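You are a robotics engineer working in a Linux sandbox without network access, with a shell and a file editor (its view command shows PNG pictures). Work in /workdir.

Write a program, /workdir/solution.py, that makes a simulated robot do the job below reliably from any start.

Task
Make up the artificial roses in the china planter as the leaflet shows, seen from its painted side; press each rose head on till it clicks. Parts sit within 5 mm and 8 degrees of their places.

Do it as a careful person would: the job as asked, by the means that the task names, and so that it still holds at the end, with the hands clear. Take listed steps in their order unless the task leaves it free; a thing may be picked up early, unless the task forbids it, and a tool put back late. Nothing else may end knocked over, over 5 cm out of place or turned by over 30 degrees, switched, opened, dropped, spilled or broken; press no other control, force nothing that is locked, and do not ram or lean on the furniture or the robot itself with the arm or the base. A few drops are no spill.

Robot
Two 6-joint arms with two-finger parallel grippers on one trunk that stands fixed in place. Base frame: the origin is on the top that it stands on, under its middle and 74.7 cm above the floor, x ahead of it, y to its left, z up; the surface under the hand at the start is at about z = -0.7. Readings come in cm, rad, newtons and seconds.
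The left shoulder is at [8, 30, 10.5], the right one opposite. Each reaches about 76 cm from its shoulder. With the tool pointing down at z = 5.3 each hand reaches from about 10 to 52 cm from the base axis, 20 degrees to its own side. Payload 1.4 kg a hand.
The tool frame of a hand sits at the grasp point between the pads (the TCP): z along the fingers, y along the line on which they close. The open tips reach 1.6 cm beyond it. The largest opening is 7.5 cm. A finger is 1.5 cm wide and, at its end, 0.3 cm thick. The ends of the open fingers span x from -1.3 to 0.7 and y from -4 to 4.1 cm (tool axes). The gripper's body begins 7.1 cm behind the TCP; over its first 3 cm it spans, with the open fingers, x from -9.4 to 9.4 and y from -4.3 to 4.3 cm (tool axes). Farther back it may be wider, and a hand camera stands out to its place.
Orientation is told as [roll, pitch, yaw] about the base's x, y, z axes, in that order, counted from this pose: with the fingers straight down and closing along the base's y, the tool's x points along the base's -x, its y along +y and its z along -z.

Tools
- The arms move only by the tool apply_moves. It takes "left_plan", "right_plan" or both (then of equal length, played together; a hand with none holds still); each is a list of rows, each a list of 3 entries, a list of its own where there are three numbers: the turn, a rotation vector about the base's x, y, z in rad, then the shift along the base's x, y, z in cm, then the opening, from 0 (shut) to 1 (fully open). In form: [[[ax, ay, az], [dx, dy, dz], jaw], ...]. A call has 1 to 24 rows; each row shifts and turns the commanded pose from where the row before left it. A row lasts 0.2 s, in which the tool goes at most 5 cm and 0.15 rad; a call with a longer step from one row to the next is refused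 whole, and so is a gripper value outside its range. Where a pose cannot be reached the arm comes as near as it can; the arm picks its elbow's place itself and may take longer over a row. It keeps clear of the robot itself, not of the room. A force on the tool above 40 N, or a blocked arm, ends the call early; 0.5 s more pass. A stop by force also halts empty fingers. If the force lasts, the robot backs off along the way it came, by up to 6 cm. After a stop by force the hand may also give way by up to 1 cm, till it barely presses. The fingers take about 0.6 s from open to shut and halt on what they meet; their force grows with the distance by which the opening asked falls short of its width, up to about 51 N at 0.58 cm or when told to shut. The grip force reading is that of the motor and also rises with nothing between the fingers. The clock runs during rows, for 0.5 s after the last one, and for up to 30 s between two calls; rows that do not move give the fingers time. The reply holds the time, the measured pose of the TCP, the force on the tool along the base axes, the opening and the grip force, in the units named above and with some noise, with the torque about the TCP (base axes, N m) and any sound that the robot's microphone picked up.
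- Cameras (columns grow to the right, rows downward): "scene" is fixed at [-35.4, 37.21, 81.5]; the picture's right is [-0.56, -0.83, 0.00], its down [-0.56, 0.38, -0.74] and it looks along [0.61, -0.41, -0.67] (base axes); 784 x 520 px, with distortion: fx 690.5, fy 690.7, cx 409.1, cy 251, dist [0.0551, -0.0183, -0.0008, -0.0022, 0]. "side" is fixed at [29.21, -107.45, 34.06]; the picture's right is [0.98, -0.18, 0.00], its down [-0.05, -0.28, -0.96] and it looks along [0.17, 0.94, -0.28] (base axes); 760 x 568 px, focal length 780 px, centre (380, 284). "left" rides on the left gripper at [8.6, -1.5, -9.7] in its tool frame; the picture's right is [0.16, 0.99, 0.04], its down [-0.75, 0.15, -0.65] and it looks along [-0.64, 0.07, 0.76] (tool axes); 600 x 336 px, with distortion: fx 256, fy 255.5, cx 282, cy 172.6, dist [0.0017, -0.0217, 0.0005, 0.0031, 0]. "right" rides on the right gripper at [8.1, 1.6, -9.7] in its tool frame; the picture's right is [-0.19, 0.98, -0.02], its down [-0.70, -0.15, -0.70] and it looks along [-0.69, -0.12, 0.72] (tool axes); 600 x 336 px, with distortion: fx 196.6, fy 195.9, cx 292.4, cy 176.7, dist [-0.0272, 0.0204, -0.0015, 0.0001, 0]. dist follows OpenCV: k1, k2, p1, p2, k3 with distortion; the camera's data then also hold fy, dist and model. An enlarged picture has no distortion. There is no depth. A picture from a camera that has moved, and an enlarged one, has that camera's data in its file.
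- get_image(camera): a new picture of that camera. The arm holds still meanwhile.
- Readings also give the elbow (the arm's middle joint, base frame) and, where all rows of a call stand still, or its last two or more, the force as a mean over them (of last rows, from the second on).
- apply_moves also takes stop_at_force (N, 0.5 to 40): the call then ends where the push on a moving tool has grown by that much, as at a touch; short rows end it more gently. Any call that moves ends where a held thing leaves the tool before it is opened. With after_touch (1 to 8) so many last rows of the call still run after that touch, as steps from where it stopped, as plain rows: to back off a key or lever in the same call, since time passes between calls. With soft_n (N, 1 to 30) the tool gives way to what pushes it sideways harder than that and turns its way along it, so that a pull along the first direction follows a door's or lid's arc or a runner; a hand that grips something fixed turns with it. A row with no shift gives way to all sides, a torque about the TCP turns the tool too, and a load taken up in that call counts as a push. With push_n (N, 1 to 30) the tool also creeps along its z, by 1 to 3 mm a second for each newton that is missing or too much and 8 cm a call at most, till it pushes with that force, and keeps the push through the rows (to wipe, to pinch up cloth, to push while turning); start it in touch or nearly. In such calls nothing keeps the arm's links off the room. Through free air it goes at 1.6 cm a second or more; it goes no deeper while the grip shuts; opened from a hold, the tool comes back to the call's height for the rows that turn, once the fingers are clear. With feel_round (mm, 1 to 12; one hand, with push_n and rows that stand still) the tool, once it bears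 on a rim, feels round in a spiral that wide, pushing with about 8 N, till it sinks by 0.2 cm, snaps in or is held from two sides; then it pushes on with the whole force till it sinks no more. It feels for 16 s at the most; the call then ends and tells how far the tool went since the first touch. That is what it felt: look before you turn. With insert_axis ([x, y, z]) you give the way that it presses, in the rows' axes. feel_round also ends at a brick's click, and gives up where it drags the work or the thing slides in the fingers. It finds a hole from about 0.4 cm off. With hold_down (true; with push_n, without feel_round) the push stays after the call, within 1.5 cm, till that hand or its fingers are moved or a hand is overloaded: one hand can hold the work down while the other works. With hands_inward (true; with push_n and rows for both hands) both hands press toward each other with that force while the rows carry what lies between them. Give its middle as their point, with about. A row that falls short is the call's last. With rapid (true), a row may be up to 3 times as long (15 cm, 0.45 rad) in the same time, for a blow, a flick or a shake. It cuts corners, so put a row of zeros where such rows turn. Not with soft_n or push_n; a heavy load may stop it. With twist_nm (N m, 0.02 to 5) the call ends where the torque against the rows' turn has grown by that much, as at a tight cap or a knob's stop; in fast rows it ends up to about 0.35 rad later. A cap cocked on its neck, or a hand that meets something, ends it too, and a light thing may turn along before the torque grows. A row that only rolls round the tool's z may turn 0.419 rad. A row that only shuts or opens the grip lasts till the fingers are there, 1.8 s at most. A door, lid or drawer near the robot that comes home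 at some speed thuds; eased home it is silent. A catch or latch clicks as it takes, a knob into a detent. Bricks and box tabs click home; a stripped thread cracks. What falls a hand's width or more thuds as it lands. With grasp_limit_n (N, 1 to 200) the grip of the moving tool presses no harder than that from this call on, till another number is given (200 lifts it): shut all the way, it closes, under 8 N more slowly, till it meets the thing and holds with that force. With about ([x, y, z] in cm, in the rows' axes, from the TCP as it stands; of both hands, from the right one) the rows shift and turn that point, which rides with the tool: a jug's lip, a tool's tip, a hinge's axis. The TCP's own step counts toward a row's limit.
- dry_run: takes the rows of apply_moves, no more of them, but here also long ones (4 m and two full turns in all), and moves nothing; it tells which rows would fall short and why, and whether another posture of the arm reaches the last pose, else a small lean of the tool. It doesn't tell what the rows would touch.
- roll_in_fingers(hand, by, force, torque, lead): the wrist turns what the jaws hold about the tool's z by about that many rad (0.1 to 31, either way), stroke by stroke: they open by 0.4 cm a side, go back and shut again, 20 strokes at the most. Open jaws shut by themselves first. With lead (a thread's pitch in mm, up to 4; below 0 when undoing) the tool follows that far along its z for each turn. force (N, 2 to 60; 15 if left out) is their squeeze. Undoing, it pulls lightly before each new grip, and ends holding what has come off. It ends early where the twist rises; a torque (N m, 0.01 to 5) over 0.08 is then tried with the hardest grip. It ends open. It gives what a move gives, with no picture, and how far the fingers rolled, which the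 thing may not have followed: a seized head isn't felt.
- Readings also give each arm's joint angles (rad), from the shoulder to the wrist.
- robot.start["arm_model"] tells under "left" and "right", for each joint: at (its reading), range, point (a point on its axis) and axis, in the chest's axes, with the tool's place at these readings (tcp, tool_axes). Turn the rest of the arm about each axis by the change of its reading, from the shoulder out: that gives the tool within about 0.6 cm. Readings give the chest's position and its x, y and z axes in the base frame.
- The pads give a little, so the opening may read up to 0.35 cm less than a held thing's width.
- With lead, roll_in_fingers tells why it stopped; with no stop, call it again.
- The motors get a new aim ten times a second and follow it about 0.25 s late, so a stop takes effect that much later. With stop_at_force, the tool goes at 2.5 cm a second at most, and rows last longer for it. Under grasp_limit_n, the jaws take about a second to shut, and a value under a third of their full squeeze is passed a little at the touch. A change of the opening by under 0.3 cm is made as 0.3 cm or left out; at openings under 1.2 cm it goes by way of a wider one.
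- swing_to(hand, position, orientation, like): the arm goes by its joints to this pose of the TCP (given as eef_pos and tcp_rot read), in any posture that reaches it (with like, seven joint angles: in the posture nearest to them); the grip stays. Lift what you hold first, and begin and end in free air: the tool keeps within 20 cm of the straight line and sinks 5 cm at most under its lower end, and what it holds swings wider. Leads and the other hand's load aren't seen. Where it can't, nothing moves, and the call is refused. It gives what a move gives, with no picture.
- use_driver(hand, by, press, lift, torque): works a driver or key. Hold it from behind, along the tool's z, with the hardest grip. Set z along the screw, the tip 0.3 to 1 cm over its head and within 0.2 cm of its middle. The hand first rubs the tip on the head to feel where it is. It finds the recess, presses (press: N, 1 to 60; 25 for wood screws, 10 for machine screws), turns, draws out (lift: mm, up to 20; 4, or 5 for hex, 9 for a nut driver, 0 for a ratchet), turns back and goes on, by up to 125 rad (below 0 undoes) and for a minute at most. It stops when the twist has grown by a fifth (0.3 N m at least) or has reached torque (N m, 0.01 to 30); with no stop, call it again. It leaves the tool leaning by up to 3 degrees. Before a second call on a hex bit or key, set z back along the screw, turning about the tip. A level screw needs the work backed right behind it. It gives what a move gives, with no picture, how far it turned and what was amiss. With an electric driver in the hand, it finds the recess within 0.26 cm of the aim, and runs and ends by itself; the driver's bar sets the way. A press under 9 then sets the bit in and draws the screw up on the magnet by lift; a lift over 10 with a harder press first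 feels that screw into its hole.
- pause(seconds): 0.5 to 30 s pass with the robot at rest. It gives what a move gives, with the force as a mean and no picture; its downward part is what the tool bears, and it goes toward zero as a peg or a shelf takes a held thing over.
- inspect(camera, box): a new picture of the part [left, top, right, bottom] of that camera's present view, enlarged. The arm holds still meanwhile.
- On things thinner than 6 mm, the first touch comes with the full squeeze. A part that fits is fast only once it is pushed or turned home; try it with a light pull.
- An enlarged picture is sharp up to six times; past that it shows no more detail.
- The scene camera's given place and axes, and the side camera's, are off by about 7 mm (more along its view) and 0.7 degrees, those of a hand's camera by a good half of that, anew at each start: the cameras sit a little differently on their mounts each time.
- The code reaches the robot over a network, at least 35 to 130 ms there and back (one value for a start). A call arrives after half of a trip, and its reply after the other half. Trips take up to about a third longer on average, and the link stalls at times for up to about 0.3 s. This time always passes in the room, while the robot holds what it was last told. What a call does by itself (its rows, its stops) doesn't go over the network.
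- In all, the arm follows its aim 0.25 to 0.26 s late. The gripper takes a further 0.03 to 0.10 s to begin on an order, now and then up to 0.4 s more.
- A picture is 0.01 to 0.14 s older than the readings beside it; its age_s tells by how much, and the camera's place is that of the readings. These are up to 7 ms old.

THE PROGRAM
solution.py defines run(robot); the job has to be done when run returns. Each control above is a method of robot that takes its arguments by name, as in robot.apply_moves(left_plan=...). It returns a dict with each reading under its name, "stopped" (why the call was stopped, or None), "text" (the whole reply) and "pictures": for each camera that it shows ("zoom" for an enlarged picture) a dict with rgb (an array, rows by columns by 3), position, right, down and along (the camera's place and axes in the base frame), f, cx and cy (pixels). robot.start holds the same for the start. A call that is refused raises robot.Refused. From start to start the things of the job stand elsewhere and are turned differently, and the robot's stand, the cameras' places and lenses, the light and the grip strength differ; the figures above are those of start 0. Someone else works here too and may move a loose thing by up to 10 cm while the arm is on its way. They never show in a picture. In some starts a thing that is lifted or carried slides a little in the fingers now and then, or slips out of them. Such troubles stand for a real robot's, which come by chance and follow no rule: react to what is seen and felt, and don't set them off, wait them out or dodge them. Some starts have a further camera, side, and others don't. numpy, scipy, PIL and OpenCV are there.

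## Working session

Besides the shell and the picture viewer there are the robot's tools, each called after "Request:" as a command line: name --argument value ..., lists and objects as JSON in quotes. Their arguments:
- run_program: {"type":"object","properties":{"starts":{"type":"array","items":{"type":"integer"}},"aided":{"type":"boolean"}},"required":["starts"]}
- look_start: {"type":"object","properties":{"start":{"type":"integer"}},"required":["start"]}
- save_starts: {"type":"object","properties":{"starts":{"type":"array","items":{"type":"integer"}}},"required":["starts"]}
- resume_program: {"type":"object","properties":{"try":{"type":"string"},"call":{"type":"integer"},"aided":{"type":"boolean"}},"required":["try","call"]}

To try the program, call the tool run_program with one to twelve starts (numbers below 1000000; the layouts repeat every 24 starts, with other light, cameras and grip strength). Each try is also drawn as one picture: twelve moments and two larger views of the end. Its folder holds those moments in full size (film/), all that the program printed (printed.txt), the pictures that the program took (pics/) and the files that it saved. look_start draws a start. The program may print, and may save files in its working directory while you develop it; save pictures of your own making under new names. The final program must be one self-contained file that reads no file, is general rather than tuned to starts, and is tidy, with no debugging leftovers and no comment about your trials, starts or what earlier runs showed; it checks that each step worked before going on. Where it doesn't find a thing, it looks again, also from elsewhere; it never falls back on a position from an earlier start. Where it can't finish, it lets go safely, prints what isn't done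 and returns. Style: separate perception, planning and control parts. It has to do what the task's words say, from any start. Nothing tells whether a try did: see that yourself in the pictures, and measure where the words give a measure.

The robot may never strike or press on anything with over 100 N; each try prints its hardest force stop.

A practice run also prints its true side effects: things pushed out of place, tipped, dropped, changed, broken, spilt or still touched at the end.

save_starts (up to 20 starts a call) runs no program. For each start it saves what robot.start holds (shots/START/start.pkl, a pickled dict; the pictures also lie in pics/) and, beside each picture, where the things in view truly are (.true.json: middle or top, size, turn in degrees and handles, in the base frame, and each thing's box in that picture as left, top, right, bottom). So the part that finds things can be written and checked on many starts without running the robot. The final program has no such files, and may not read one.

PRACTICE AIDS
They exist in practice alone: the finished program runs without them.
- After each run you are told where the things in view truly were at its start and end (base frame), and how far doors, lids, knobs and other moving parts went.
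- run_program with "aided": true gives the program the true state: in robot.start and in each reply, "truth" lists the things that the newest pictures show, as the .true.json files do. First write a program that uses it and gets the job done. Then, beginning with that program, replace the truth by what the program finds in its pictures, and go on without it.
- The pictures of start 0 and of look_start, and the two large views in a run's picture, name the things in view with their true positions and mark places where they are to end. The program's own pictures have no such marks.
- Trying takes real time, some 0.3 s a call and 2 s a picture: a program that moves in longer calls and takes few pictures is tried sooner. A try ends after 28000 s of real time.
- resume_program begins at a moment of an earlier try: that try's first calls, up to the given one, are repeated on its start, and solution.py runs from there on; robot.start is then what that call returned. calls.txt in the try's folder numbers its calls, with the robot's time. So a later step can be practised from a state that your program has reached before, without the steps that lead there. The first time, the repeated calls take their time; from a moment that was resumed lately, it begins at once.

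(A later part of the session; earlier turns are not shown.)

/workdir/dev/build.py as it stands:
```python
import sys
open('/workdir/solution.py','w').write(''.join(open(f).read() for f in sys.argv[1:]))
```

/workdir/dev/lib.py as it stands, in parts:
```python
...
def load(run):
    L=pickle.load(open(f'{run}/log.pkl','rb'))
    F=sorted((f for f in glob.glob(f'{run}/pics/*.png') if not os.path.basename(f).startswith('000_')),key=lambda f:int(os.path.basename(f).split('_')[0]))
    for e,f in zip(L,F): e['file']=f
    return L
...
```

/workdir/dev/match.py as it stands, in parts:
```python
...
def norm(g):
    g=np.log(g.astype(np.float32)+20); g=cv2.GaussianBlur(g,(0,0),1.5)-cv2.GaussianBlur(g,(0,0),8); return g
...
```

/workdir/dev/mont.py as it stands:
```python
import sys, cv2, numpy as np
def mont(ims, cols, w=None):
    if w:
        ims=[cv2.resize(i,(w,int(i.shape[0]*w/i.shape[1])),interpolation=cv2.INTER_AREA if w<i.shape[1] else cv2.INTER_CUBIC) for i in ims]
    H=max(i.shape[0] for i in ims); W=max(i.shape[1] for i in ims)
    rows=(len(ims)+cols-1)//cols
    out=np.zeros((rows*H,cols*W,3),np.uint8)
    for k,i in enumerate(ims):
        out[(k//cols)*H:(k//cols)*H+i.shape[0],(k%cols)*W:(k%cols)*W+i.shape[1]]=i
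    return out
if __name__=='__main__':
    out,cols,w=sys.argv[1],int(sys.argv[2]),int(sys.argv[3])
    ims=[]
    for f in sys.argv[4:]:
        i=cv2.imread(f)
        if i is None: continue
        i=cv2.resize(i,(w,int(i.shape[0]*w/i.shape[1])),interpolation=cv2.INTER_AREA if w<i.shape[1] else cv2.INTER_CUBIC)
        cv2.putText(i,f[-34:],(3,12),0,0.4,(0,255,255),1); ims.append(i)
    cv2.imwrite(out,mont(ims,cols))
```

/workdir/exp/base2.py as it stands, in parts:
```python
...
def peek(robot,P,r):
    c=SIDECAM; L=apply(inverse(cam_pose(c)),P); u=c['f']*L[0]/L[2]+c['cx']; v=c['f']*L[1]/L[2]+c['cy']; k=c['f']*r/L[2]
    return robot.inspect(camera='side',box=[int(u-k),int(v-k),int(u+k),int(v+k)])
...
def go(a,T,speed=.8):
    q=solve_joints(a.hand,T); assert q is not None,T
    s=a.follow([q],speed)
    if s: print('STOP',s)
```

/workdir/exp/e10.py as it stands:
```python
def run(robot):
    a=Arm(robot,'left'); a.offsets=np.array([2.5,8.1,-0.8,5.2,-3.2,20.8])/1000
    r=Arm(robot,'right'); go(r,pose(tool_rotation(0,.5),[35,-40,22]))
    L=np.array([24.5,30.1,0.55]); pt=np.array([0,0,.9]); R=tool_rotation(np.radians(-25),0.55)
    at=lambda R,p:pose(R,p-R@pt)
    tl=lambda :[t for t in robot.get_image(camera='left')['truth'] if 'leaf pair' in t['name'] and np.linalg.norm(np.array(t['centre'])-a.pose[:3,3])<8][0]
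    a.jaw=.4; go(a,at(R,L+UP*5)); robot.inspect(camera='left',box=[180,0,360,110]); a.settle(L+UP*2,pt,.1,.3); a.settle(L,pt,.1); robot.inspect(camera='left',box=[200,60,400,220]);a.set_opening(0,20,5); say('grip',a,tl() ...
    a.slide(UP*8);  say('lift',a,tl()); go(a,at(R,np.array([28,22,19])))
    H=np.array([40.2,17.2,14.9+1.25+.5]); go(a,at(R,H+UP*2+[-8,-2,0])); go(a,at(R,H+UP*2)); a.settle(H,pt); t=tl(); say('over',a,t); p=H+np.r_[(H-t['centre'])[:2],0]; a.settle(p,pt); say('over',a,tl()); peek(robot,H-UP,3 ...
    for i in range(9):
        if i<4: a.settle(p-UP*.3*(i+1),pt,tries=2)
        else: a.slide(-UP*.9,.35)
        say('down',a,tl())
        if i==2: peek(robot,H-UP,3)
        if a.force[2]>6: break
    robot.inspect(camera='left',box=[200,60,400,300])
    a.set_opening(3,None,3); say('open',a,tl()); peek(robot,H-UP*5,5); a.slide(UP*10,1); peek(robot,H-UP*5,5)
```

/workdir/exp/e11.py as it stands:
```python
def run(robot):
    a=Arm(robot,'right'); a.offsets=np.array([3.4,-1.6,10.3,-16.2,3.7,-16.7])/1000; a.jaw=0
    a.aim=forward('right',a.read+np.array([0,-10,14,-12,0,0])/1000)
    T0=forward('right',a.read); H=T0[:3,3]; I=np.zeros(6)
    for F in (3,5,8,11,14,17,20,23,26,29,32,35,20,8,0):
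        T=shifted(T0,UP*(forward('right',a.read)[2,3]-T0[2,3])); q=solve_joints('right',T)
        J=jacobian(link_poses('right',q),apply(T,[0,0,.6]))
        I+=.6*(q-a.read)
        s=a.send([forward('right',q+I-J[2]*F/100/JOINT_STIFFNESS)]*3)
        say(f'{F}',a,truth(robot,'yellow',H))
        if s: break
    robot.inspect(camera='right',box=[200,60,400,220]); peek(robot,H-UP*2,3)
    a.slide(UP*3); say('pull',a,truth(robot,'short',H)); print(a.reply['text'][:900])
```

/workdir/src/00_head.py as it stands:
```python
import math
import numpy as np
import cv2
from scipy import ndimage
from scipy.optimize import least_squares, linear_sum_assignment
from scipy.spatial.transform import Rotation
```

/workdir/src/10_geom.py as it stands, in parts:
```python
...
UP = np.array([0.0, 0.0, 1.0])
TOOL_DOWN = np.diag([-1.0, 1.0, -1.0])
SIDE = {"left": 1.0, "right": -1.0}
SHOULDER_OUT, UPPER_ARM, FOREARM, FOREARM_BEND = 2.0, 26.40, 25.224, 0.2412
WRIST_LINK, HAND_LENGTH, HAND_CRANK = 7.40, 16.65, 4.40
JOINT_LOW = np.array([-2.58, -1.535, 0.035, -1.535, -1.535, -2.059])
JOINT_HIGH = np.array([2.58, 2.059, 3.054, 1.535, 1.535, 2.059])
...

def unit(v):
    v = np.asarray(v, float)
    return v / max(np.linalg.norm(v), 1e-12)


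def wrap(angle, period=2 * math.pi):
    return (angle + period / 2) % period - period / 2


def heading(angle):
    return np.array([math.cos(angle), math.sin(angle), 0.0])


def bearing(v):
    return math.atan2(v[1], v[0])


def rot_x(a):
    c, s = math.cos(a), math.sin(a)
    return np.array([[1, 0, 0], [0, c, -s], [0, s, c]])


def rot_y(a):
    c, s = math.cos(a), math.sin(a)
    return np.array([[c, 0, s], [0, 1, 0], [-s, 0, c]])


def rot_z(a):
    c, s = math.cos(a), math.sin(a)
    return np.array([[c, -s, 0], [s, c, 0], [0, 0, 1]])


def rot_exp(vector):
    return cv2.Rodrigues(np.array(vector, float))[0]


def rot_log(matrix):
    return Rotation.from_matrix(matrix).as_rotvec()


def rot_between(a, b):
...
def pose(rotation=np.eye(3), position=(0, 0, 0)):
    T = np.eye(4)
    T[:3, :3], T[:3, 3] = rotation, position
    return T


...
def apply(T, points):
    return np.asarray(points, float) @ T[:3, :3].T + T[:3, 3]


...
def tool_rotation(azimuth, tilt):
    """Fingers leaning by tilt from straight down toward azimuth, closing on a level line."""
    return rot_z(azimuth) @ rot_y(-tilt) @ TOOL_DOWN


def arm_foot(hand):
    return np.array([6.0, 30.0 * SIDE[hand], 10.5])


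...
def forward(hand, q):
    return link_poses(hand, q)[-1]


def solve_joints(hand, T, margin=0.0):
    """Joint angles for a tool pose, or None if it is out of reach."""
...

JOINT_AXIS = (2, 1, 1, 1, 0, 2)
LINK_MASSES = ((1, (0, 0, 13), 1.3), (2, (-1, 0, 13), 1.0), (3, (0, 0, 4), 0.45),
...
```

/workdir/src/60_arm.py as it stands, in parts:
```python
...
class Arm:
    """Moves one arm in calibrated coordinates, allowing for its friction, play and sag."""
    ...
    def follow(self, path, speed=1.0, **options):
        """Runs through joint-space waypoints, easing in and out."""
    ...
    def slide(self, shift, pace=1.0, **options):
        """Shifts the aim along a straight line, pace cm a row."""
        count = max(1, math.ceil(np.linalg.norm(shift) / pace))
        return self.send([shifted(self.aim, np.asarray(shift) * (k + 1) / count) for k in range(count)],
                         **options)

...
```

Request:
resume_program --try "016_start0" --call 140 --aided true

```text
start 0: the program crashed; ended at 153 s after 8 calls; force stops 0; side effects: none; picture: runs/019_start0/film.png
truly, at the start (base frame, cm): china planter middle [39.2, -20.8, 2.2], turned -81.0 degrees; stem block middle [23.0, -24.7, 2.4], turned -71.0 degrees; short flower stem middle [40.9, 13.1, 5.7], turned -80.0 degrees; medium flower stem middle [42.4, 5.0, 7.4], turned -80.0 degrees; leaf pair middle [50.2, 3.3, 0.2], turned -171.0 degrees; long flower stem middle [39.2, 21.3, 9.1], turned -80.0 degrees; leaf pair middle [14.9, 14.4, 0.2], turned 76.0 degrees; medium flower stem middle [40.2, 17.2, 7.4], turned -80.0 degrees; leaf pair middle [24.5, 30.1, 0.2], turned -115.0 degrees; short flower stem middle [41.6, 9.1, 5.7], turned -80.0 degrees; yellow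 rose head middle [50.1, -20.1, 1.0], turned 112.0 degrees; white rose head middle [63.2, -41.9, 1.0], turned 136.0 degrees; blue rose head middle [34.6, -36.6, 1.0], turned 9.0 degrees; red rose head middle [56.5, -33.3, 1.0], turned 170.0 degrees; pink rose head middle [31.6, -48.1, 1.0], turned -133.0 degrees; rose planter leaflet middle [67.7, -8.5, 13.1], turned -79.0 degrees
truly, at the end (base frame, cm): china planter middle [39.2, -20.8, 2.2], turned -81.0 degrees; stem block middle [39.1, -20.8, 3.4], turned -81.0 degrees; short flower stem middle [40.9, 13.1, 5.7], turned -80.0 degrees; medium flower stem middle [38.4, -15.9, 7.8], turned -92.0 degrees; leaf pair middle [50.2, 3.3, 0.2], turned -171.0 degrees; long flower stem middle [39.2, 21.3, 9.1], turned -80.0 degrees; leaf pair middle [14.9, 14.4, 0.2], turned 76.0 degrees; medium flower stem middle [40.2, 17.2, 7.4], turned -80.0 degrees; leaf pair middle [24.5, 30.1, 0.2], turned -115.0 degrees; short flower stem middle [37.5, -11.1, 6.1], turned -91.0 degrees; yellow rose head middle [50.1, -20.1, 1.0], turned 112.0 degrees; white rose head middle [63.2, -41.9, 1.0], turned 136.0 degrees; blue rose head middle [34.6, -36.6, 1.0], turned 9.0 degrees; red rose head middle [56.5, -33.3, 1.0], turned 170.0 degrees; pink rose head middle [31.6, -48.1, 1.0], turned -133.0 degrees
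STOP out of reach
Traceback (most recent call last):
  File "solution.py", line 335, in run
    a.jaw=.4; go(a,at(R,L+UP*5)); robot.inspect(camera='left',box=[180,0,360,110]); a.settle(L+UP*2,pt,.1,.3); a.settle(L,pt,.1); robot.inspect(camera='left',box=[200,60,400,220]);a.set_opening(0,20,5); say('grip',a,tl());robot.inspect(camera='left',box=[200,60,400,220])
                                                                                                                                                                                                                        ~~^^
  File "solution.py", line 334, in <lambda>
    tl=lambda :[t for t in robot.get_image(camera='left')['truth'] if 'leaf pair' in t['name'] and np.linalg.norm(np.array(t['centre'])-a.pose[:3,3])<8][0]
               ~~~~~~~~~~~~~~~~~~~~~~~~~~~~~~~~~~~~~~~~~~~~~~~~~~~~~~~~~~~~~~~~~~~~~~~~~~~~~~~~~~~~~~~~~~~~~~~~~~~~~~~~~~~~~~~~~~~~~~~~~~~~~~~~~~~~~~~~~^^^
IndexError: list index out of range
```

```bash
cd /workdir && python3 - <<'EOF'
s=open('exp/e10.py').read()
s=s.replace("np.radians(-25),0.55)","np.radians(-25),0.15)")
s=s.replace("    a.jaw=.4; go","""    T=at(tool_rotation(np.radians(-25),.55),L+UP*5); print(solve_joints('left',T)); t0=time.time(); d=robot.dry_run(left_plan=[[rot_log(T[:3,:3]@a.aim[:3,:3].T).tolist(),(T[:3,3]-a.aim[:3,3]).tolist(),1]]); print({k:v for k,v in d.items() if k!='truth'},time.time()-t0)
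    a.jaw=.4; go""")
open('exp/e10.py','w').write(s)
EOF
python3 dev/build.py src/00_head.py src/10_geom.py src/60_arm.py exp/base2.py exp/e10.py
```

```text
(no output)
```

Request:
resume_program --try "016_start0" --call 140 --aided true

```text
start 0: the program crashed; ended at 163 s after 18 calls; force stops 0; side effects: fl leaves3 is still touched; picture: runs/020_start0/film.png
truly, at the start (base frame, cm): china planter middle [39.2, -20.8, 2.2], turned -81.0 degrees; stem block middle [23.0, -24.7, 2.4], turned -71.0 degrees; short flower stem middle [40.9, 13.1, 5.7], turned -80.0 degrees; medium flower stem middle [42.4, 5.0, 7.4], turned -80.0 degrees; leaf pair middle [50.2, 3.3, 0.2], turned -171.0 degrees; long flower stem middle [39.2, 21.3, 9.1], turned -80.0 degrees; leaf pair middle [14.9, 14.4, 0.2], turned 76.0 degrees; medium flower stem middle [40.2, 17.2, 7.4], turned -80.0 degrees; leaf pair middle [24.5, 30.1, 0.2], turned -115.0 degrees; short flower stem middle [41.6, 9.1, 5.7], turned -80.0 degrees; yellow rose head middle [50.1, -20.1, 1.0], turned 112.0 degrees; white rose head middle [63.2, -41.9, 1.0], turned 136.0 degrees; blue rose head middle [34.6, -36.6, 1.0], turned 9.0 degrees; red rose head middle [56.5, -33.3, 1.0], turned 170.0 degrees; pink rose head middle [31.6, -48.1, 1.0], turned -133.0 degrees; rose planter leaflet middle [67.7, -8.5, 13.1], turned -79.0 degrees
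truly, at the end (base frame, cm): china planter middle [39.2, -20.8, 2.2], turned -81.0 degrees; stem block middle [39.1, -20.8, 3.4], turned -81.0 degrees; short flower stem middle [40.9, 13.1, 5.7], turned -80.0 degrees; medium flower stem middle [38.4, -15.9, 7.8], turned -92.0 degrees; leaf pair middle [50.2, 3.3, 0.2], turned -171.0 degrees; long flower stem middle [39.2, 21.3, 9.1], turned -80.0 degrees; leaf pair middle [14.9, 14.4, 0.2], turned 76.0 degrees; medium flower stem middle [40.2, 17.2, 7.4], turned -80.0 degrees; leaf pair middle [31.6, 15.2, 18.7], turned -115.0 degrees; short flower stem middle [37.5, -11.1, 6.1], turned -91.0 degrees; yellow rose head middle [50.1, -20.1, 1.0], turned 112.0 degrees; white rose head middle [63.2, -41.9, 1.0], turned 136.0 degrees; blue rose head middle [34.6, -36.6, 1.0], turned 9.0 degrees; red rose head middle [56.5, -33.3, 1.0], turned 170.0 degrees; pink rose head middle [31.6, -48.1, 1.0], turned -133.0 degrees; rose planter leaflet middle [67.7, -8.5, 13.1], turned -79.0 degrees
[ 0.17 -0.69  2.56  0.8   0.3   0.54]
{'stopped': None, 'text': "left hand would fall short: row 1 (row 1: the arm would meet the robot's body; short by 2.0 cm and 0.07 rad; no clear posture reaches the last pose from here; it does with the tool turned by [-0.192, 0.087, -0.14] rad about the base axes)", 'left hand would fall short': "row 1 (row 1: the arm would meet the robot's body; short by 2.0 cm and 0.07 rad; no clear posture reaches the last pose from here; it does with the tool turned by [-0.192, 0.087, -0.14] rad about the base axes)", 'pictures': {}} 0.10679435729980469
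grip tcp [24.28 30.24  1.31] w 0.9 F [-0.8  0.1  2.1] lead [-6. 23. -3. -4. -3. -9.]  {"left joints allow a turn about the tool's z of": [1.745, -0.175]} ([24.5, 30.2, 0.2], -115.0, 1, [-0.7, 1.2])
lift tcp [24.27 30.3   8.55] w 0.9 F [ 0.1 -0.8 -0.9] lead [ -9.   2. -18.  14.  -4. -11.]  {"left joints allow a turn about the tool's z of": [1.745, -2.793]} ([24.4, 30.2, 7.5], -115.0, 1, [6.4, 8.5])
Traceback (most recent call last):
  File "solution.py", line 338, in run
    H=np.array([40.2,17.2,14.9+1.25+.5]); go(a,at(R,H+UP*2+[-8,-2,0])); go(a,at(R,H+UP*2)); a.settle(H,pt); t=tl(); say('over',a,t); p=H+np.r_[(H-t['centre'])[:2],0]; a.settle(p,pt); say('over',a,tl()); peek(robot,H-UP,3); robot.inspect(camera='left',box=[200,60,400,220])
                                                                        ~~^^^^^^^^^^^^^^^^
  File "solution.py", line 326, in go
    q=solve_joints(a.hand,T); assert q is not None,T
                                     ^^^^^^^^^^^^^
AssertionError: [[-0.9   0.42  0.14 40.08]
 [ 0.42  0.91 -0.06 17.26]
 [-0.15  0.   -0.99 19.54]
 [ 0.    0.    0.    1.  ]]
```

```bash
cd /workdir && cut -c1-900 runs/020_start0/printed.txt | head -4;  python3 dev/mont.py /tmp/m.png 4 400 $(ls runs/020_start0/pics/*zoom*png | tail -8)
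```

```text
[ 0.17 -0.69  2.56  0.8   0.3   0.54]
{'stopped': None, 'text': "left hand would fall short: row 1 (row 1: the arm would meet the robot's body; short by 2.0 cm and 0.07 rad; no clear posture reaches the last pose from here; it does with the tool turned by [-0.192, 0.087, -0.14] rad about the base axes)", 'left hand would fall short': "row 1 (row 1: the arm would meet the robot's body; short by 2.0 cm and 0.07 rad; no clear posture reaches the last pose from here; it does with the tool turned by [-0.192, 0.087, -0.14] rad about the base axes)", 'pictures': {}} 0.10679435729980469
grip tcp [24.28 30.24  1.31] w 0.9 F [-0.8  0.1  2.1] lead [-6. 23. -3. -4. -3. -9.]  {"left joints allow a turn about the tool's z of": [1.745, -0.175]} ([24.5, 30.2, 0.2], -115.0, 1, [-0.7, 1.2])
lift tcp [24.27 30.3   8.55] w 0.9 F [ 0.1 -0.8 -0.9] lead [ -9.   2. -18.  14.  -4. -11.]  {"left joints allow a turn about the tool's z of": [1.745, -2.793]} ([24.4, 30.2, 7.5], -115.0, 1, [6.4, 8.5])
```

View /tmp/m.png

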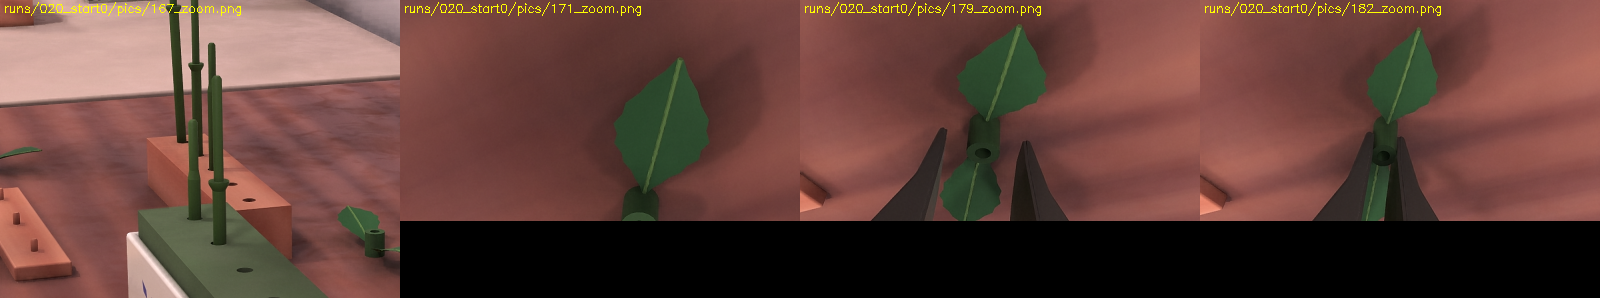

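```bash
cd /workdir
cat > exp/e12.py <<'EOF'
def run(robot):
    a=Arm(robot,'right'); l=Arm(robot,'left'); a.offsets=np.array([3.4,-1.6,10.3,-16.2,3.7,-16.7])/1000
    l.slide(UP*4); a.slide(UP*4)
    go(l,pose(tool_rotation(0.8,0.5),[28,52,26])); L=[]
    def shot(P,r):
        p=peek(robot,P,r)['pictures']['zoom']; L.append((a.joints,a.width,p))
    go(a,pose(tool_rotation(0,0.5),[38,-38,24])); shot(np.array([20,-30,22.]),30)
    a.jaw=.35
    for q in ([-.6,0.1,1.4,.07,0,0],[-.6,0.1,1.4,.07,0,1.57],[-.6,0.1,1.4,.07,0,-1.57]):
        q=np.array(q); q[0]=-.3; a.follow([q]); shot(apply(a.pose,[-2,0,-11]),16)
    L.append((a.joints,a.width,robot.get_image(camera='right')['pictures']['right']))
    go(a,pose(tool_rotation(0,0.4),[32,-30,22]))
    rng=np.random.default_rng(0); D=[]
    while len(D)<1500:
        az=rng.uniform(-2,2); r=rng.uniform(8,40); P=arm_foot('right')+heading(az)*r; P[2]=rng.uniform(0,28)
        T=pose(tool_rotation(az+rng.uniform(-2,2),rng.uniform(-.6,1.3)),P); q=solve_joints('right',T,.02)
        if q is None: continue
        q0=a.read; mid=np.r_[q[0],q0[1:]]; path=[a.aim]+[forward('right',x) for x in np.linspace(q0,q,7)[1:]]
        rows=[[rot_log(B[:3,:3]@A[:3,:3].T).tolist(),(B[:3,3]-A[:3,3]).tolist(),.35] for A,B in zip(path,path[1:])]
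        D.append((q,robot.dry_run(right_plan=rows)['text']))
        if len(D)==1: t0=time.time()
        if time.time()-t0>240: break
    pickle.dump((L,D),open('log.pkl','wb')); print(len(D),robot.pause(seconds=.5)['clock'])
EOF
python3 dev/build.py src/00_head.py src/10_geom.py src/60_arm.py exp/base2.py exp/e12.py
```

```text
(no output)
```

Request:
run_program --starts '[0]' --aided true

```text
start 0: the program crashed; ended at 7 s after 5 calls; force stops 0; side effects: none; picture: runs/021_start0/film.png
truly, at the start (base frame, cm): china planter middle [39.2, -20.8, 2.2], turned -81.0 degrees; stem block middle [23.0, -24.7, 2.4], turned -71.0 degrees; short flower stem middle [40.9, 13.1, 5.7], turned -80.0 degrees; medium flower stem middle [42.4, 5.0, 7.4], turned -80.0 degrees; leaf pair middle [50.2, 3.3, 0.2], turned -171.0 degrees; long flower stem middle [39.2, 21.3, 9.1], turned -80.0 degrees; leaf pair middle [14.9, 14.4, 0.2], turned 76.0 degrees; medium flower stem middle [40.2, 17.2, 7.4], turned -80.0 degrees; leaf pair middle [24.5, 30.1, 0.2], turned -115.0 degrees; short flower stem middle [41.6, 9.1, 5.7], turned -80.0 degrees; yellow rose head middle [50.1, -20.1, 1.0], turned 112.0 degrees; white rose head middle [63.2, -41.9, 1.0], turned 136.0 degrees; blue rose head middle [34.6, -36.6, 1.0], turned 9.0 degrees; red rose head middle [56.5, -33.3, 1.0], turned 170.0 degrees; pink rose head middle [31.6, -48.1, 1.0], turned -133.0 degrees; rose planter leaflet middle [67.7, -8.5, 13.1], turned -79.0 degrees
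truly, at the end (base frame, cm): china planter middle [39.2, -20.8, 2.2], turned -81.0 degrees; stem block middle [23.0, -24.7, 2.4], turned -71.0 degrees; short flower stem middle [40.9, 13.1, 5.7], turned -80.0 degrees; medium flower stem middle [42.4, 5.0, 7.4], turned -80.0 degrees; leaf pair middle [50.2, 3.3, 0.2], turned -171.0 degrees; long flower stem middle [39.2, 21.3, 9.1], turned -80.0 degrees; leaf pair middle [14.9, 14.4, 0.2], turned 76.0 degrees; medium flower stem middle [40.2, 17.2, 7.4], turned -80.0 degrees; leaf pair middle [24.5, 30.1, 0.2], turned -115.0 degrees; short flower stem middle [41.6, 9.1, 5.7], turned -80.0 degrees; yellow rose head middle [50.1, -20.1, 1.0], turned 112.0 degrees; white rose head middle [63.2, -41.9, 1.0], turned 136.0 degrees; blue rose head middle [34.6, -36.6, 1.0], turned 9.0 degrees; red rose head middle [56.5, -33.3, 1.0], turned 170.0 degrees; pink rose head middle [31.6, -48.1, 1.0], turned -133.0 degrees; rose planter leaflet middle [67.7, -8.5, 13.1], turned -79.0 degrees
Traceback (most recent call last):
  File "solution.py", line 335, in run
    go(a,pose(tool_rotation(0,0.5),[38,-38,24])); shot(np.array([20,-30,22.]),30)
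                                                  ~~~~^^^^^^^^^^^^^^^^^^^^^^^^^^^
  File "solution.py", line 334, in shot
    p=peek(robot,P,r)['pictures']['zoom']; L.append((a.joints,a.width,p))
      ~~~~^^^^^^^^^^^
  File "solution.py", line 317, in peek
    return robot.inspect(camera='side',box=[int(u-k),int(v-k),int(u+k),int(v+k)])
           ~~~~~~~~~~~~~^^^^^^^^^^^^^^^^^^^^^^^^^^^^^^^^^^^^^^^^^^^^^^^^^^^^^^^^^
Refused: -170 is not a number from 0 to 760
```

```bash
cd /workdir && python3 dev/mont.py /tmp/m.png 2 700 runs/021_start0/pics/*zoom*png
```

```text
[ WARN:0@0.007] global loadsave.cpp:275 findDecoder imread_('runs/021_start0/pics/*zoom*png'): can't open/read file: check file path/integrity
Traceback (most recent call last):
  File "/workdir/dev/mont.py", line 19, in <module>
    cv2.imwrite(out,mont(ims,cols))
                    ~~~~^^^^^^^^^^
  File "/workdir/dev/mont.py", line 5, in mont
    H=max(i.shape[0] for i in ims); W=max(i.shape[1] for i in ims)
ValueError: max() iterable argument is empty
```

View /tmp/m.png

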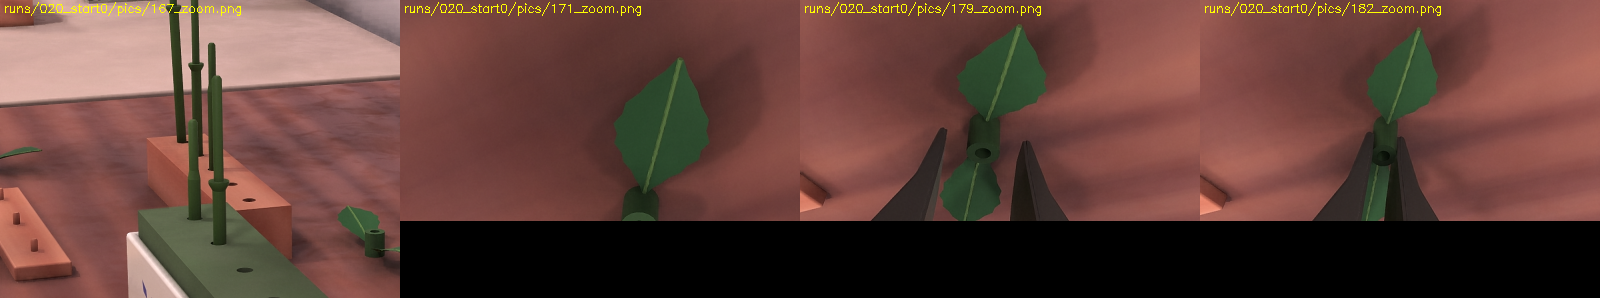

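```bash
cd /workdir && sed -i 's/box=\[int(u-k),int(v-k),int(u+k),int(v+k)\]/box=[max(0,int(u-k)),max(0,int(v-k)),min(760,int(u+k)),min(568,int(v+k))]/' exp/base2.py && sed -i 's/q\[0\]=-.3;/q[:4]=[.15,.35,2.2,-.98];/; s/pose(tool_rotation(0,0.5),\[38,-38,24\])/pose(tool_rotation(0,0.5),[48,-34,14])/' exp/e12.py && python3 dev/build.py src/00_head.py src/10_geom.py src/60_arm.py exp/base2.py exp/e12.py && python3 -c "
exec(open('solution.py').read())
print(forward('right',[.15,.35,2.2,-.98,0,0])[:3,3],forward('right',[.0,-.2,2.5,-.73,0,0])[:3,3])"; sed -i 's/q\[:4\]=\[.15,.35,2.2,-.98\]/q[:4]=[0,-.25,2.5,-.68]/' exp/e12.py;  python3 dev/build.py src/00_head.py src/10_geom.py src/60_arm.py exp/base2.py exp/e12.py
```

```text
[ 59.16 -21.97  13.95] [ 49.09 -30.    20.17]
```

Request:
run_program --starts '[0]' --aided true

```text
start 0: the program ran to its end; ended at 155 s after 1515 calls; force stops 0; side effects: none; picture: runs/022_start0/film.png
truly, at the start (base frame, cm): china planter middle [39.2, -20.8, 2.2], turned -81.0 degrees; stem block middle [23.0, -24.7, 2.4], turned -71.0 degrees; short flower stem middle [40.9, 13.1, 5.7], turned -80.0 degrees; medium flower stem middle [42.4, 5.0, 7.4], turned -80.0 degrees; leaf pair middle [50.2, 3.3, 0.2], turned -171.0 degrees; long flower stem middle [39.2, 21.3, 9.1], turned -80.0 degrees; leaf pair middle [14.9, 14.4, 0.2], turned 76.0 degrees; medium flower stem middle [40.2, 17.2, 7.4], turned -80.0 degrees; leaf pair middle [24.5, 30.1, 0.2], turned -115.0 degrees; short flower stem middle [41.6, 9.1, 5.7], turned -80.0 degrees; yellow rose head middle [50.1, -20.1, 1.0], turned 112.0 degrees; white rose head middle [63.2, -41.9, 1.0], turned 136.0 degrees; blue rose head middle [34.6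, -36.6, 1.0], turned 9.0 degrees; red rose head middle [56.5, -33.3, 1.0], turned 170.0 degrees; pink rose head middle [31.6, -48.1, 1.0], turned -133.0 degrees; rose planter leaflet middle [67.7, -8.5, 13.1], turned -79.0 degrees
truly, at the end (base frame, cm): china planter middle [39.2, -20.8, 2.2], turned -81.0 degrees; stem block middle [23.0, -24.7, 2.4], turned -71.0 degrees; short flower stem middle [40.9, 13.1, 5.7], turned -80.0 degrees; medium flower stem middle [42.4, 5.0, 7.4], turned -80.0 degrees; leaf pair middle [50.2, 3.3, 0.2], turned -171.0 degrees; long flower stem middle [39.2, 21.3, 9.1], turned -80.0 degrees; leaf pair middle [14.9, 14.4, 0.2], turned 76.0 degrees; medium flower stem middle [40.2, 17.2, 7.4], turned -80.0 degrees; leaf pair middle [24.5, 30.1, 0.2], turned -115.0 degrees; short flower stem middle [41.6, 9.1, 5.7], turned -80.0 degrees; yellow rose head middle [50.1, -20.1, 1.0], turned 112.0 degrees; white rose head middle [63.2, -41.9, 1.0], turned 136.0 degrees; blue rose head middle [34.6, -36.6, 1.0], turned 9.0 degrees; red rose head middle [56.5, -33.3, 1.0], turned 170.0 degrees; pink rose head middle [31.6, -48.1, 1.0], turned -133.0 degrees; rose planter leaflet middle [67.7, -8.5, 13.1], turned -79.0 degrees
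1500 155.3
```

```bash
cd /workdir && python3 dev/mont.py /tmp/m.png 2 700 runs/022_start0/pics/*zoom*png
```

```text
(no output)
```

View /tmp/m.png

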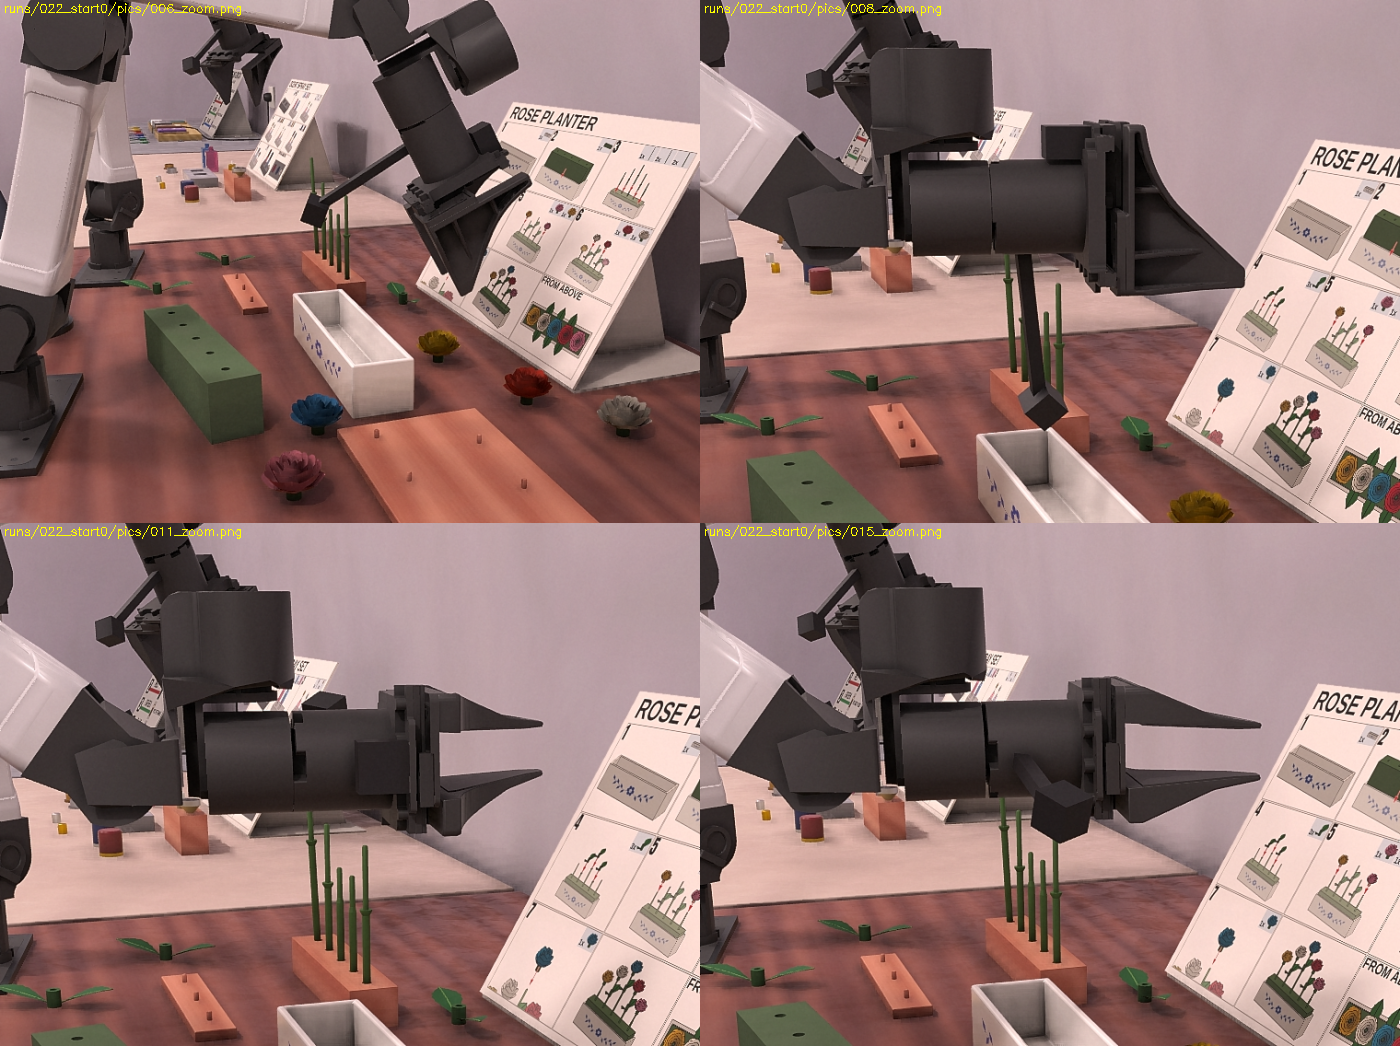

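```bash
cd /workdir && cp -r src src_old && python3 - <<'EOF'
s=open('src/10_geom.py').read()
a=s.index('def unit(v):'); b=s.index('JOINT_AXIS =')
new='''def unit(v):
    v = np.asarray(v, float)
    return v / np.maximum(np.linalg.norm(v, axis=-1, keepdims=True), 1e-12)


def length(v):
    return np.sqrt(np.einsum("...i,...i", v, v))


def wrap(angle, period=2 * math.pi):
    return (angle + period / 2) % period - period / 2


def heading(angle):
    return np.stack([np.cos(angle), np.sin(angle), np.zeros(np.shape(angle))], -1)


def bearing(v):
    return np.arctan2(v[..., 1], v[..., 0])


def angle_between(a, b):
    return np.arccos(np.clip((unit(a) * unit(b)).sum(-1), -1, 1))


def grid(*axes):
    """Every combination of the given values, one to a row."""
    return np.stack(np.meshgrid(*axes, indexing="ij"), -1).reshape(-1, len(axes))


def rot_axis(axis, angle):
    i, j = (axis + 1) % 3, (axis + 2) % 3
    R = np.zeros(np.shape(angle) + (3, 3))
    R[..., axis, axis] = 1
    R[..., i, i] = R[..., j, j] = np.cos(angle)
    R[..., j, i] = np.sin(angle)
    R[..., i, j] = -R[..., j, i]
    return R


def rot_x(angle):
    return rot_axis(0, angle)


def rot_y(angle):
    return rot_axis(1, angle)


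def rot_z(angle):
    return rot_axis(2, angle)


def rot_exp(vector):
    return Rotation.from_rotvec(np.array(vector, float)).as_matrix()


def rot_log(matrix):
    return Rotation.from_matrix(matrix).as_rotvec()


def rot_between(a, b):
    """The smallest rotation that turns direction a into direction b."""
    return rot_exp(unit(np.cross(a, b) + [1e-9, 0, 0]) * angle_between(a, b)[..., None])


def pose(rotation=np.eye(3), position=(0, 0, 0)):
    T = np.zeros(np.broadcast_shapes(np.shape(rotation)[:-2], np.shape(position)[:-1]) + (4, 4))
    T[..., :3, :3], T[..., :3, 3], T[..., 3, 3] = rotation, position, 1
    return T


def small_pose(six):
    return pose(rot_exp(six[..., :3]), six[..., 3:6])


def inverse(T):
    R = np.swapaxes(T[..., :3, :3], -1, -2)
    return pose(R, -(R @ T[..., :3, 3:])[..., 0])


def apply(T, points):
    points = np.asarray(points, float)
    if points.ndim == 1:
        return T[..., :3, :3] @ points + T[..., :3, 3]
    return points @ np.swapaxes(T[..., :3, :3], -1, -2) + T[..., None, :3, 3]


def shifted(T, shift):
    return pose(T[..., :3, :3], T[..., :3, 3] + shift)


def turned(T, rotation, about):
    """The pose after a rotation about a point, both given in the base frame."""
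    return pose(rotation, about - rotation @ about) @ T


def tool_rotation(azimuth, tilt):
    """Fingers leaning by tilt from straight down toward azimuth, closing on a level line."""
    return rot_z(azimuth) @ rot_y(-tilt) @ TOOL_DOWN


def arm_foot(hand):
    return np.array([6.0, 30.0 * SIDE[hand], 10.5])


def link_poses(hand, q):
    """Poses after each of the six joints, and last that of the tool."""
    q = np.moveaxis(np.asarray(q, float), -1, 0)
    steps = (pose(rot_y(q[1]), (SHOULDER_OUT, 0, 0)), pose(rot_y(q[2] - FOREARM_BEND), (0, 0, UPPER_ARM)),
             pose(rot_y(q[3] + FOREARM_BEND), (0, 0, FOREARM)), pose(rot_x(q[4]), (0, 0, WRIST_LINK)),
             pose(rot_z(q[5])), pose(position=(HAND_CRANK, 0, HAND_LENGTH)))
    links = [pose(rot_z(q[0]), arm_foot(hand))]
    for step in steps:
        links.append(links[-1] @ step)
    return links


def forward(hand, q):
    return link_poses(hand, q)[-1]


def solve_joints(hand, T):
    """Joint angles for tool poses, and the angle that is left to the nearest limit (below 0: out of reach)."""
    R = T[..., :3, :3]
    wrist = T[..., :3, 3] - HAND_CRANK * R[..., 0] - HAND_LENGTH * R[..., 2] - arm_foot(hand)
    q1 = bearing(wrist)
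    M = rot_z(-q1) @ R
    pitch = np.arctan2(M[..., 0, 2], M[..., 2, 2]) % (2 * math.pi)
    out = length(wrist[..., :2]) - SHOULDER_OUT - WRIST_LINK * np.sin(pitch)
    up = wrist[..., 2] - WRIST_LINK * np.cos(pitch)
    c = np.clip((out * out + up * up - UPPER_ARM ** 2 - FOREARM ** 2) / (2 * UPPER_ARM * FOREARM), -1, 1)
    bend = np.arccos(c)
    q2 = np.arctan2(out, up) - np.arctan2(FOREARM * np.sin(bend), UPPER_ARM + FOREARM * c)
    q3 = bend + FOREARM_BEND
    q = np.stack([q1, q2, q3, pitch - q2 - q3, -np.arcsin(np.clip(M[..., 1, 2], -1, 1)),
                  np.arctan2(M[..., 1, 0], M[..., 1, 1])], -1)
    return q, joint_room(q)


def joint_room(q):
    return np.minimum(q - JOINT_LOW, JOINT_HIGH - q).min(-1)


'''
s=s[:a]+new+s[b:]
s=s.replace("JOINT_LOW = np.array([-2.58, -1.535, 0.035,","JOINT_LOW = np.array([-2.58, -1.535, 0.45,")
open('src/10_geom.py','w').write(s)
EOF
cat > /tmp/sph.py <<'EOF'
import pickle,re,collections
exec(open('/workdir/src/00_head.py').read()); exec(open('/workdir/src/10_geom.py').read())
import sys; sys.path.insert(0,'dev'); from mont import mont
np.set_printoptions(precision=2,suppress=True,linewidth=200)
L,D=pickle.load(open('runs/022_start0/log.pkl','rb'))
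def cam_pose(p): return pose(np.c_[p['right'],p['down'],p['along']],p['position'])
def row(a,b,n): return np.linspace(a,b,n)
mount=np.array([8.1,1.6,-9.7]); along=np.array([-.69,-.12,.72])
def spheres(q,w):
    Ls=link_poses('right',q); out=[]
    fing=np.array([[.4,.1,1.3,.32],[-.4,.1,1.3,.32],[.3,.2,.4,.42],[-1.2,.2,.4,.42],[.1,.4,-.9,.6],[-2.4,.4,-.9,.6],[-.1,.7,-2.4,.85],[-2,.7,-2.4,.85],[-3.8,.7,-2.4,.85],[-.5,1.3,-4.2,1.4],[-3,1.3,-4.2,1.4],[-5.6,1.3,-4.4,1.4]])
    S={1:row([0,0,0,4.6],[0,0,26.4,4.6],6),2:row([-5.8,0,1.4,4.4],[0,0,25.2,4],6),3:np.array([[-7,0,7.4,4.9],[0,0,3.5,3.6]]),
       6:np.vstack([row([-4.4,0,-17,3.4],[-4.4,0,-10,3.4],3),np.c_[grid([-8,-4.4,-.8],[-2.9,0,2.9],[-6.9]),np.full(9,2.0)],[[-8.3,0,-9.8,1.9]],np.r_[mount-1.1*along,1.8][None],row([0,.6,-12,.9],np.r_[mount+[-1.5,0,-1.2],.9],4)]+[fing*[1,s,1,1]+[0,s*w/2,0,0] for s in(-1,1)])}
    return np.vstack([np.c_[apply(Ls[k],v[:,:3]),v[:,3]] for k,v in S.items()])
ims=[]
for q,w,p in L[:4]:
    im=cv2.cvtColor(p['rgb'],cv2.COLOR_RGB2BGR).copy(); S=spheres(q,w); P=apply(inverse(cam_pose(p)),S[:,:3])
    for c,r in zip(P,S[:,3]): cv2.circle(im,(int(p['f']*c[0]/c[2]+p['cx']),int(p['f']*c[1]/c[2]+p['cy'])),int(p['f']*r/c[2]),(0,255,255),1)
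    ims.append(cv2.resize(im,(600,448)))
cv2.imwrite('/tmp/m.png',mont(ims[:3],3))
why=[(re.findall(r'row \d: ([^;]*);',t) or ['ok'])[-1] for q,t in D]; print(collections.Counter(why))
for w in set(why): print([t for (q,t),x in zip(D,why) if x==w][0][:330])
R=[]
for (q,t),w in zip(D,why):
    S=spheres(q,2.6); H=S[12:]
    base=np.min(np.hypot(length(H[:,:2]-[6,-30]),np.maximum(H[:,2]-9,0))-H[:,3]); up=np.min(length(H[:,None,:3]-S[None,:6,:3])-H[:,3:]); mast=np.min(length(S[:,:2])-S[:,3]); fore=np.min(length(S[17:,None,:3]-S[None,6:12,:3])-S[17:,3:])
    R.append((base,up,mast,fore,w!='ok'))
R=np.array(R); pickle.dump((R,why),open('/tmp/R.pkl','wb'))
for k,n in enumerate(['base','upper','mast','fore']):
    o=[j for j in range(4) if j!=k]; m=(R[:,o]>np.array([6,5,8,3])[o]).all(1) if k>1 else R[:,2]>8
    print(n,[(b,int(((R[m,k]//1==b)&(R[m,4]>0)).sum()),int((R[m,k]//1==b).sum())) for b in range(0,13)])
EOF
python3 /tmp/sph.py
```

```text
Counter({'ok': 1280, "the arm would meet the robot's body": 220})
right hand would fall short: row 6 (row 6: the arm would meet the robot's body; short by 2.2 cm and 0.035 rad; no clear posture reaches the last pose from here; it does with the tool turned by [0.017, 0.262, 0.0] rad about the base axes)
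every row is in reach
base [(0, 5, 5), (1, 4, 4), (2, 8, 8), (3, 21, 21), (4, 25, 25), (5, 19, 19), (6, 23, 33), (7, 10, 40), (8, 3, 31), (9, 3, 39), (10, 1, 40), (11, 0, 45), (12, 0, 36)]
upper [(0, 8, 8), (1, 16, 16), (2, 30, 30), (3, 27, 33), (4, 21, 35), (5, 8, 35), (6, 6, 40), (7, 3, 57), (8, 2, 37), (9, 1, 51), (10, 0, 49), (11, 0, 51), (12, 0, 54)]
mast [(0, 16, 27), (1, 12, 23), (2, 8, 22), (3, 1, 12), (4, 4, 28), (5, 1, 15), (6, 2, 26), (7, 3, 20), (8, 1, 22), (9, 1, 21), (10, 0, 22), (11, 0, 20), (12, 5, 32)]
fore [(0, 0, 0), (1, 0, 0), (2, 0, 0), (3, 0, 0), (4, 0, 0), (5, 0, 0), (6, 0, 0), (7, 0, 3), (8, 0, 26), (9, 1, 65), (10, 4, 169), (11, 10, 573), (12, 3, 303)]
```

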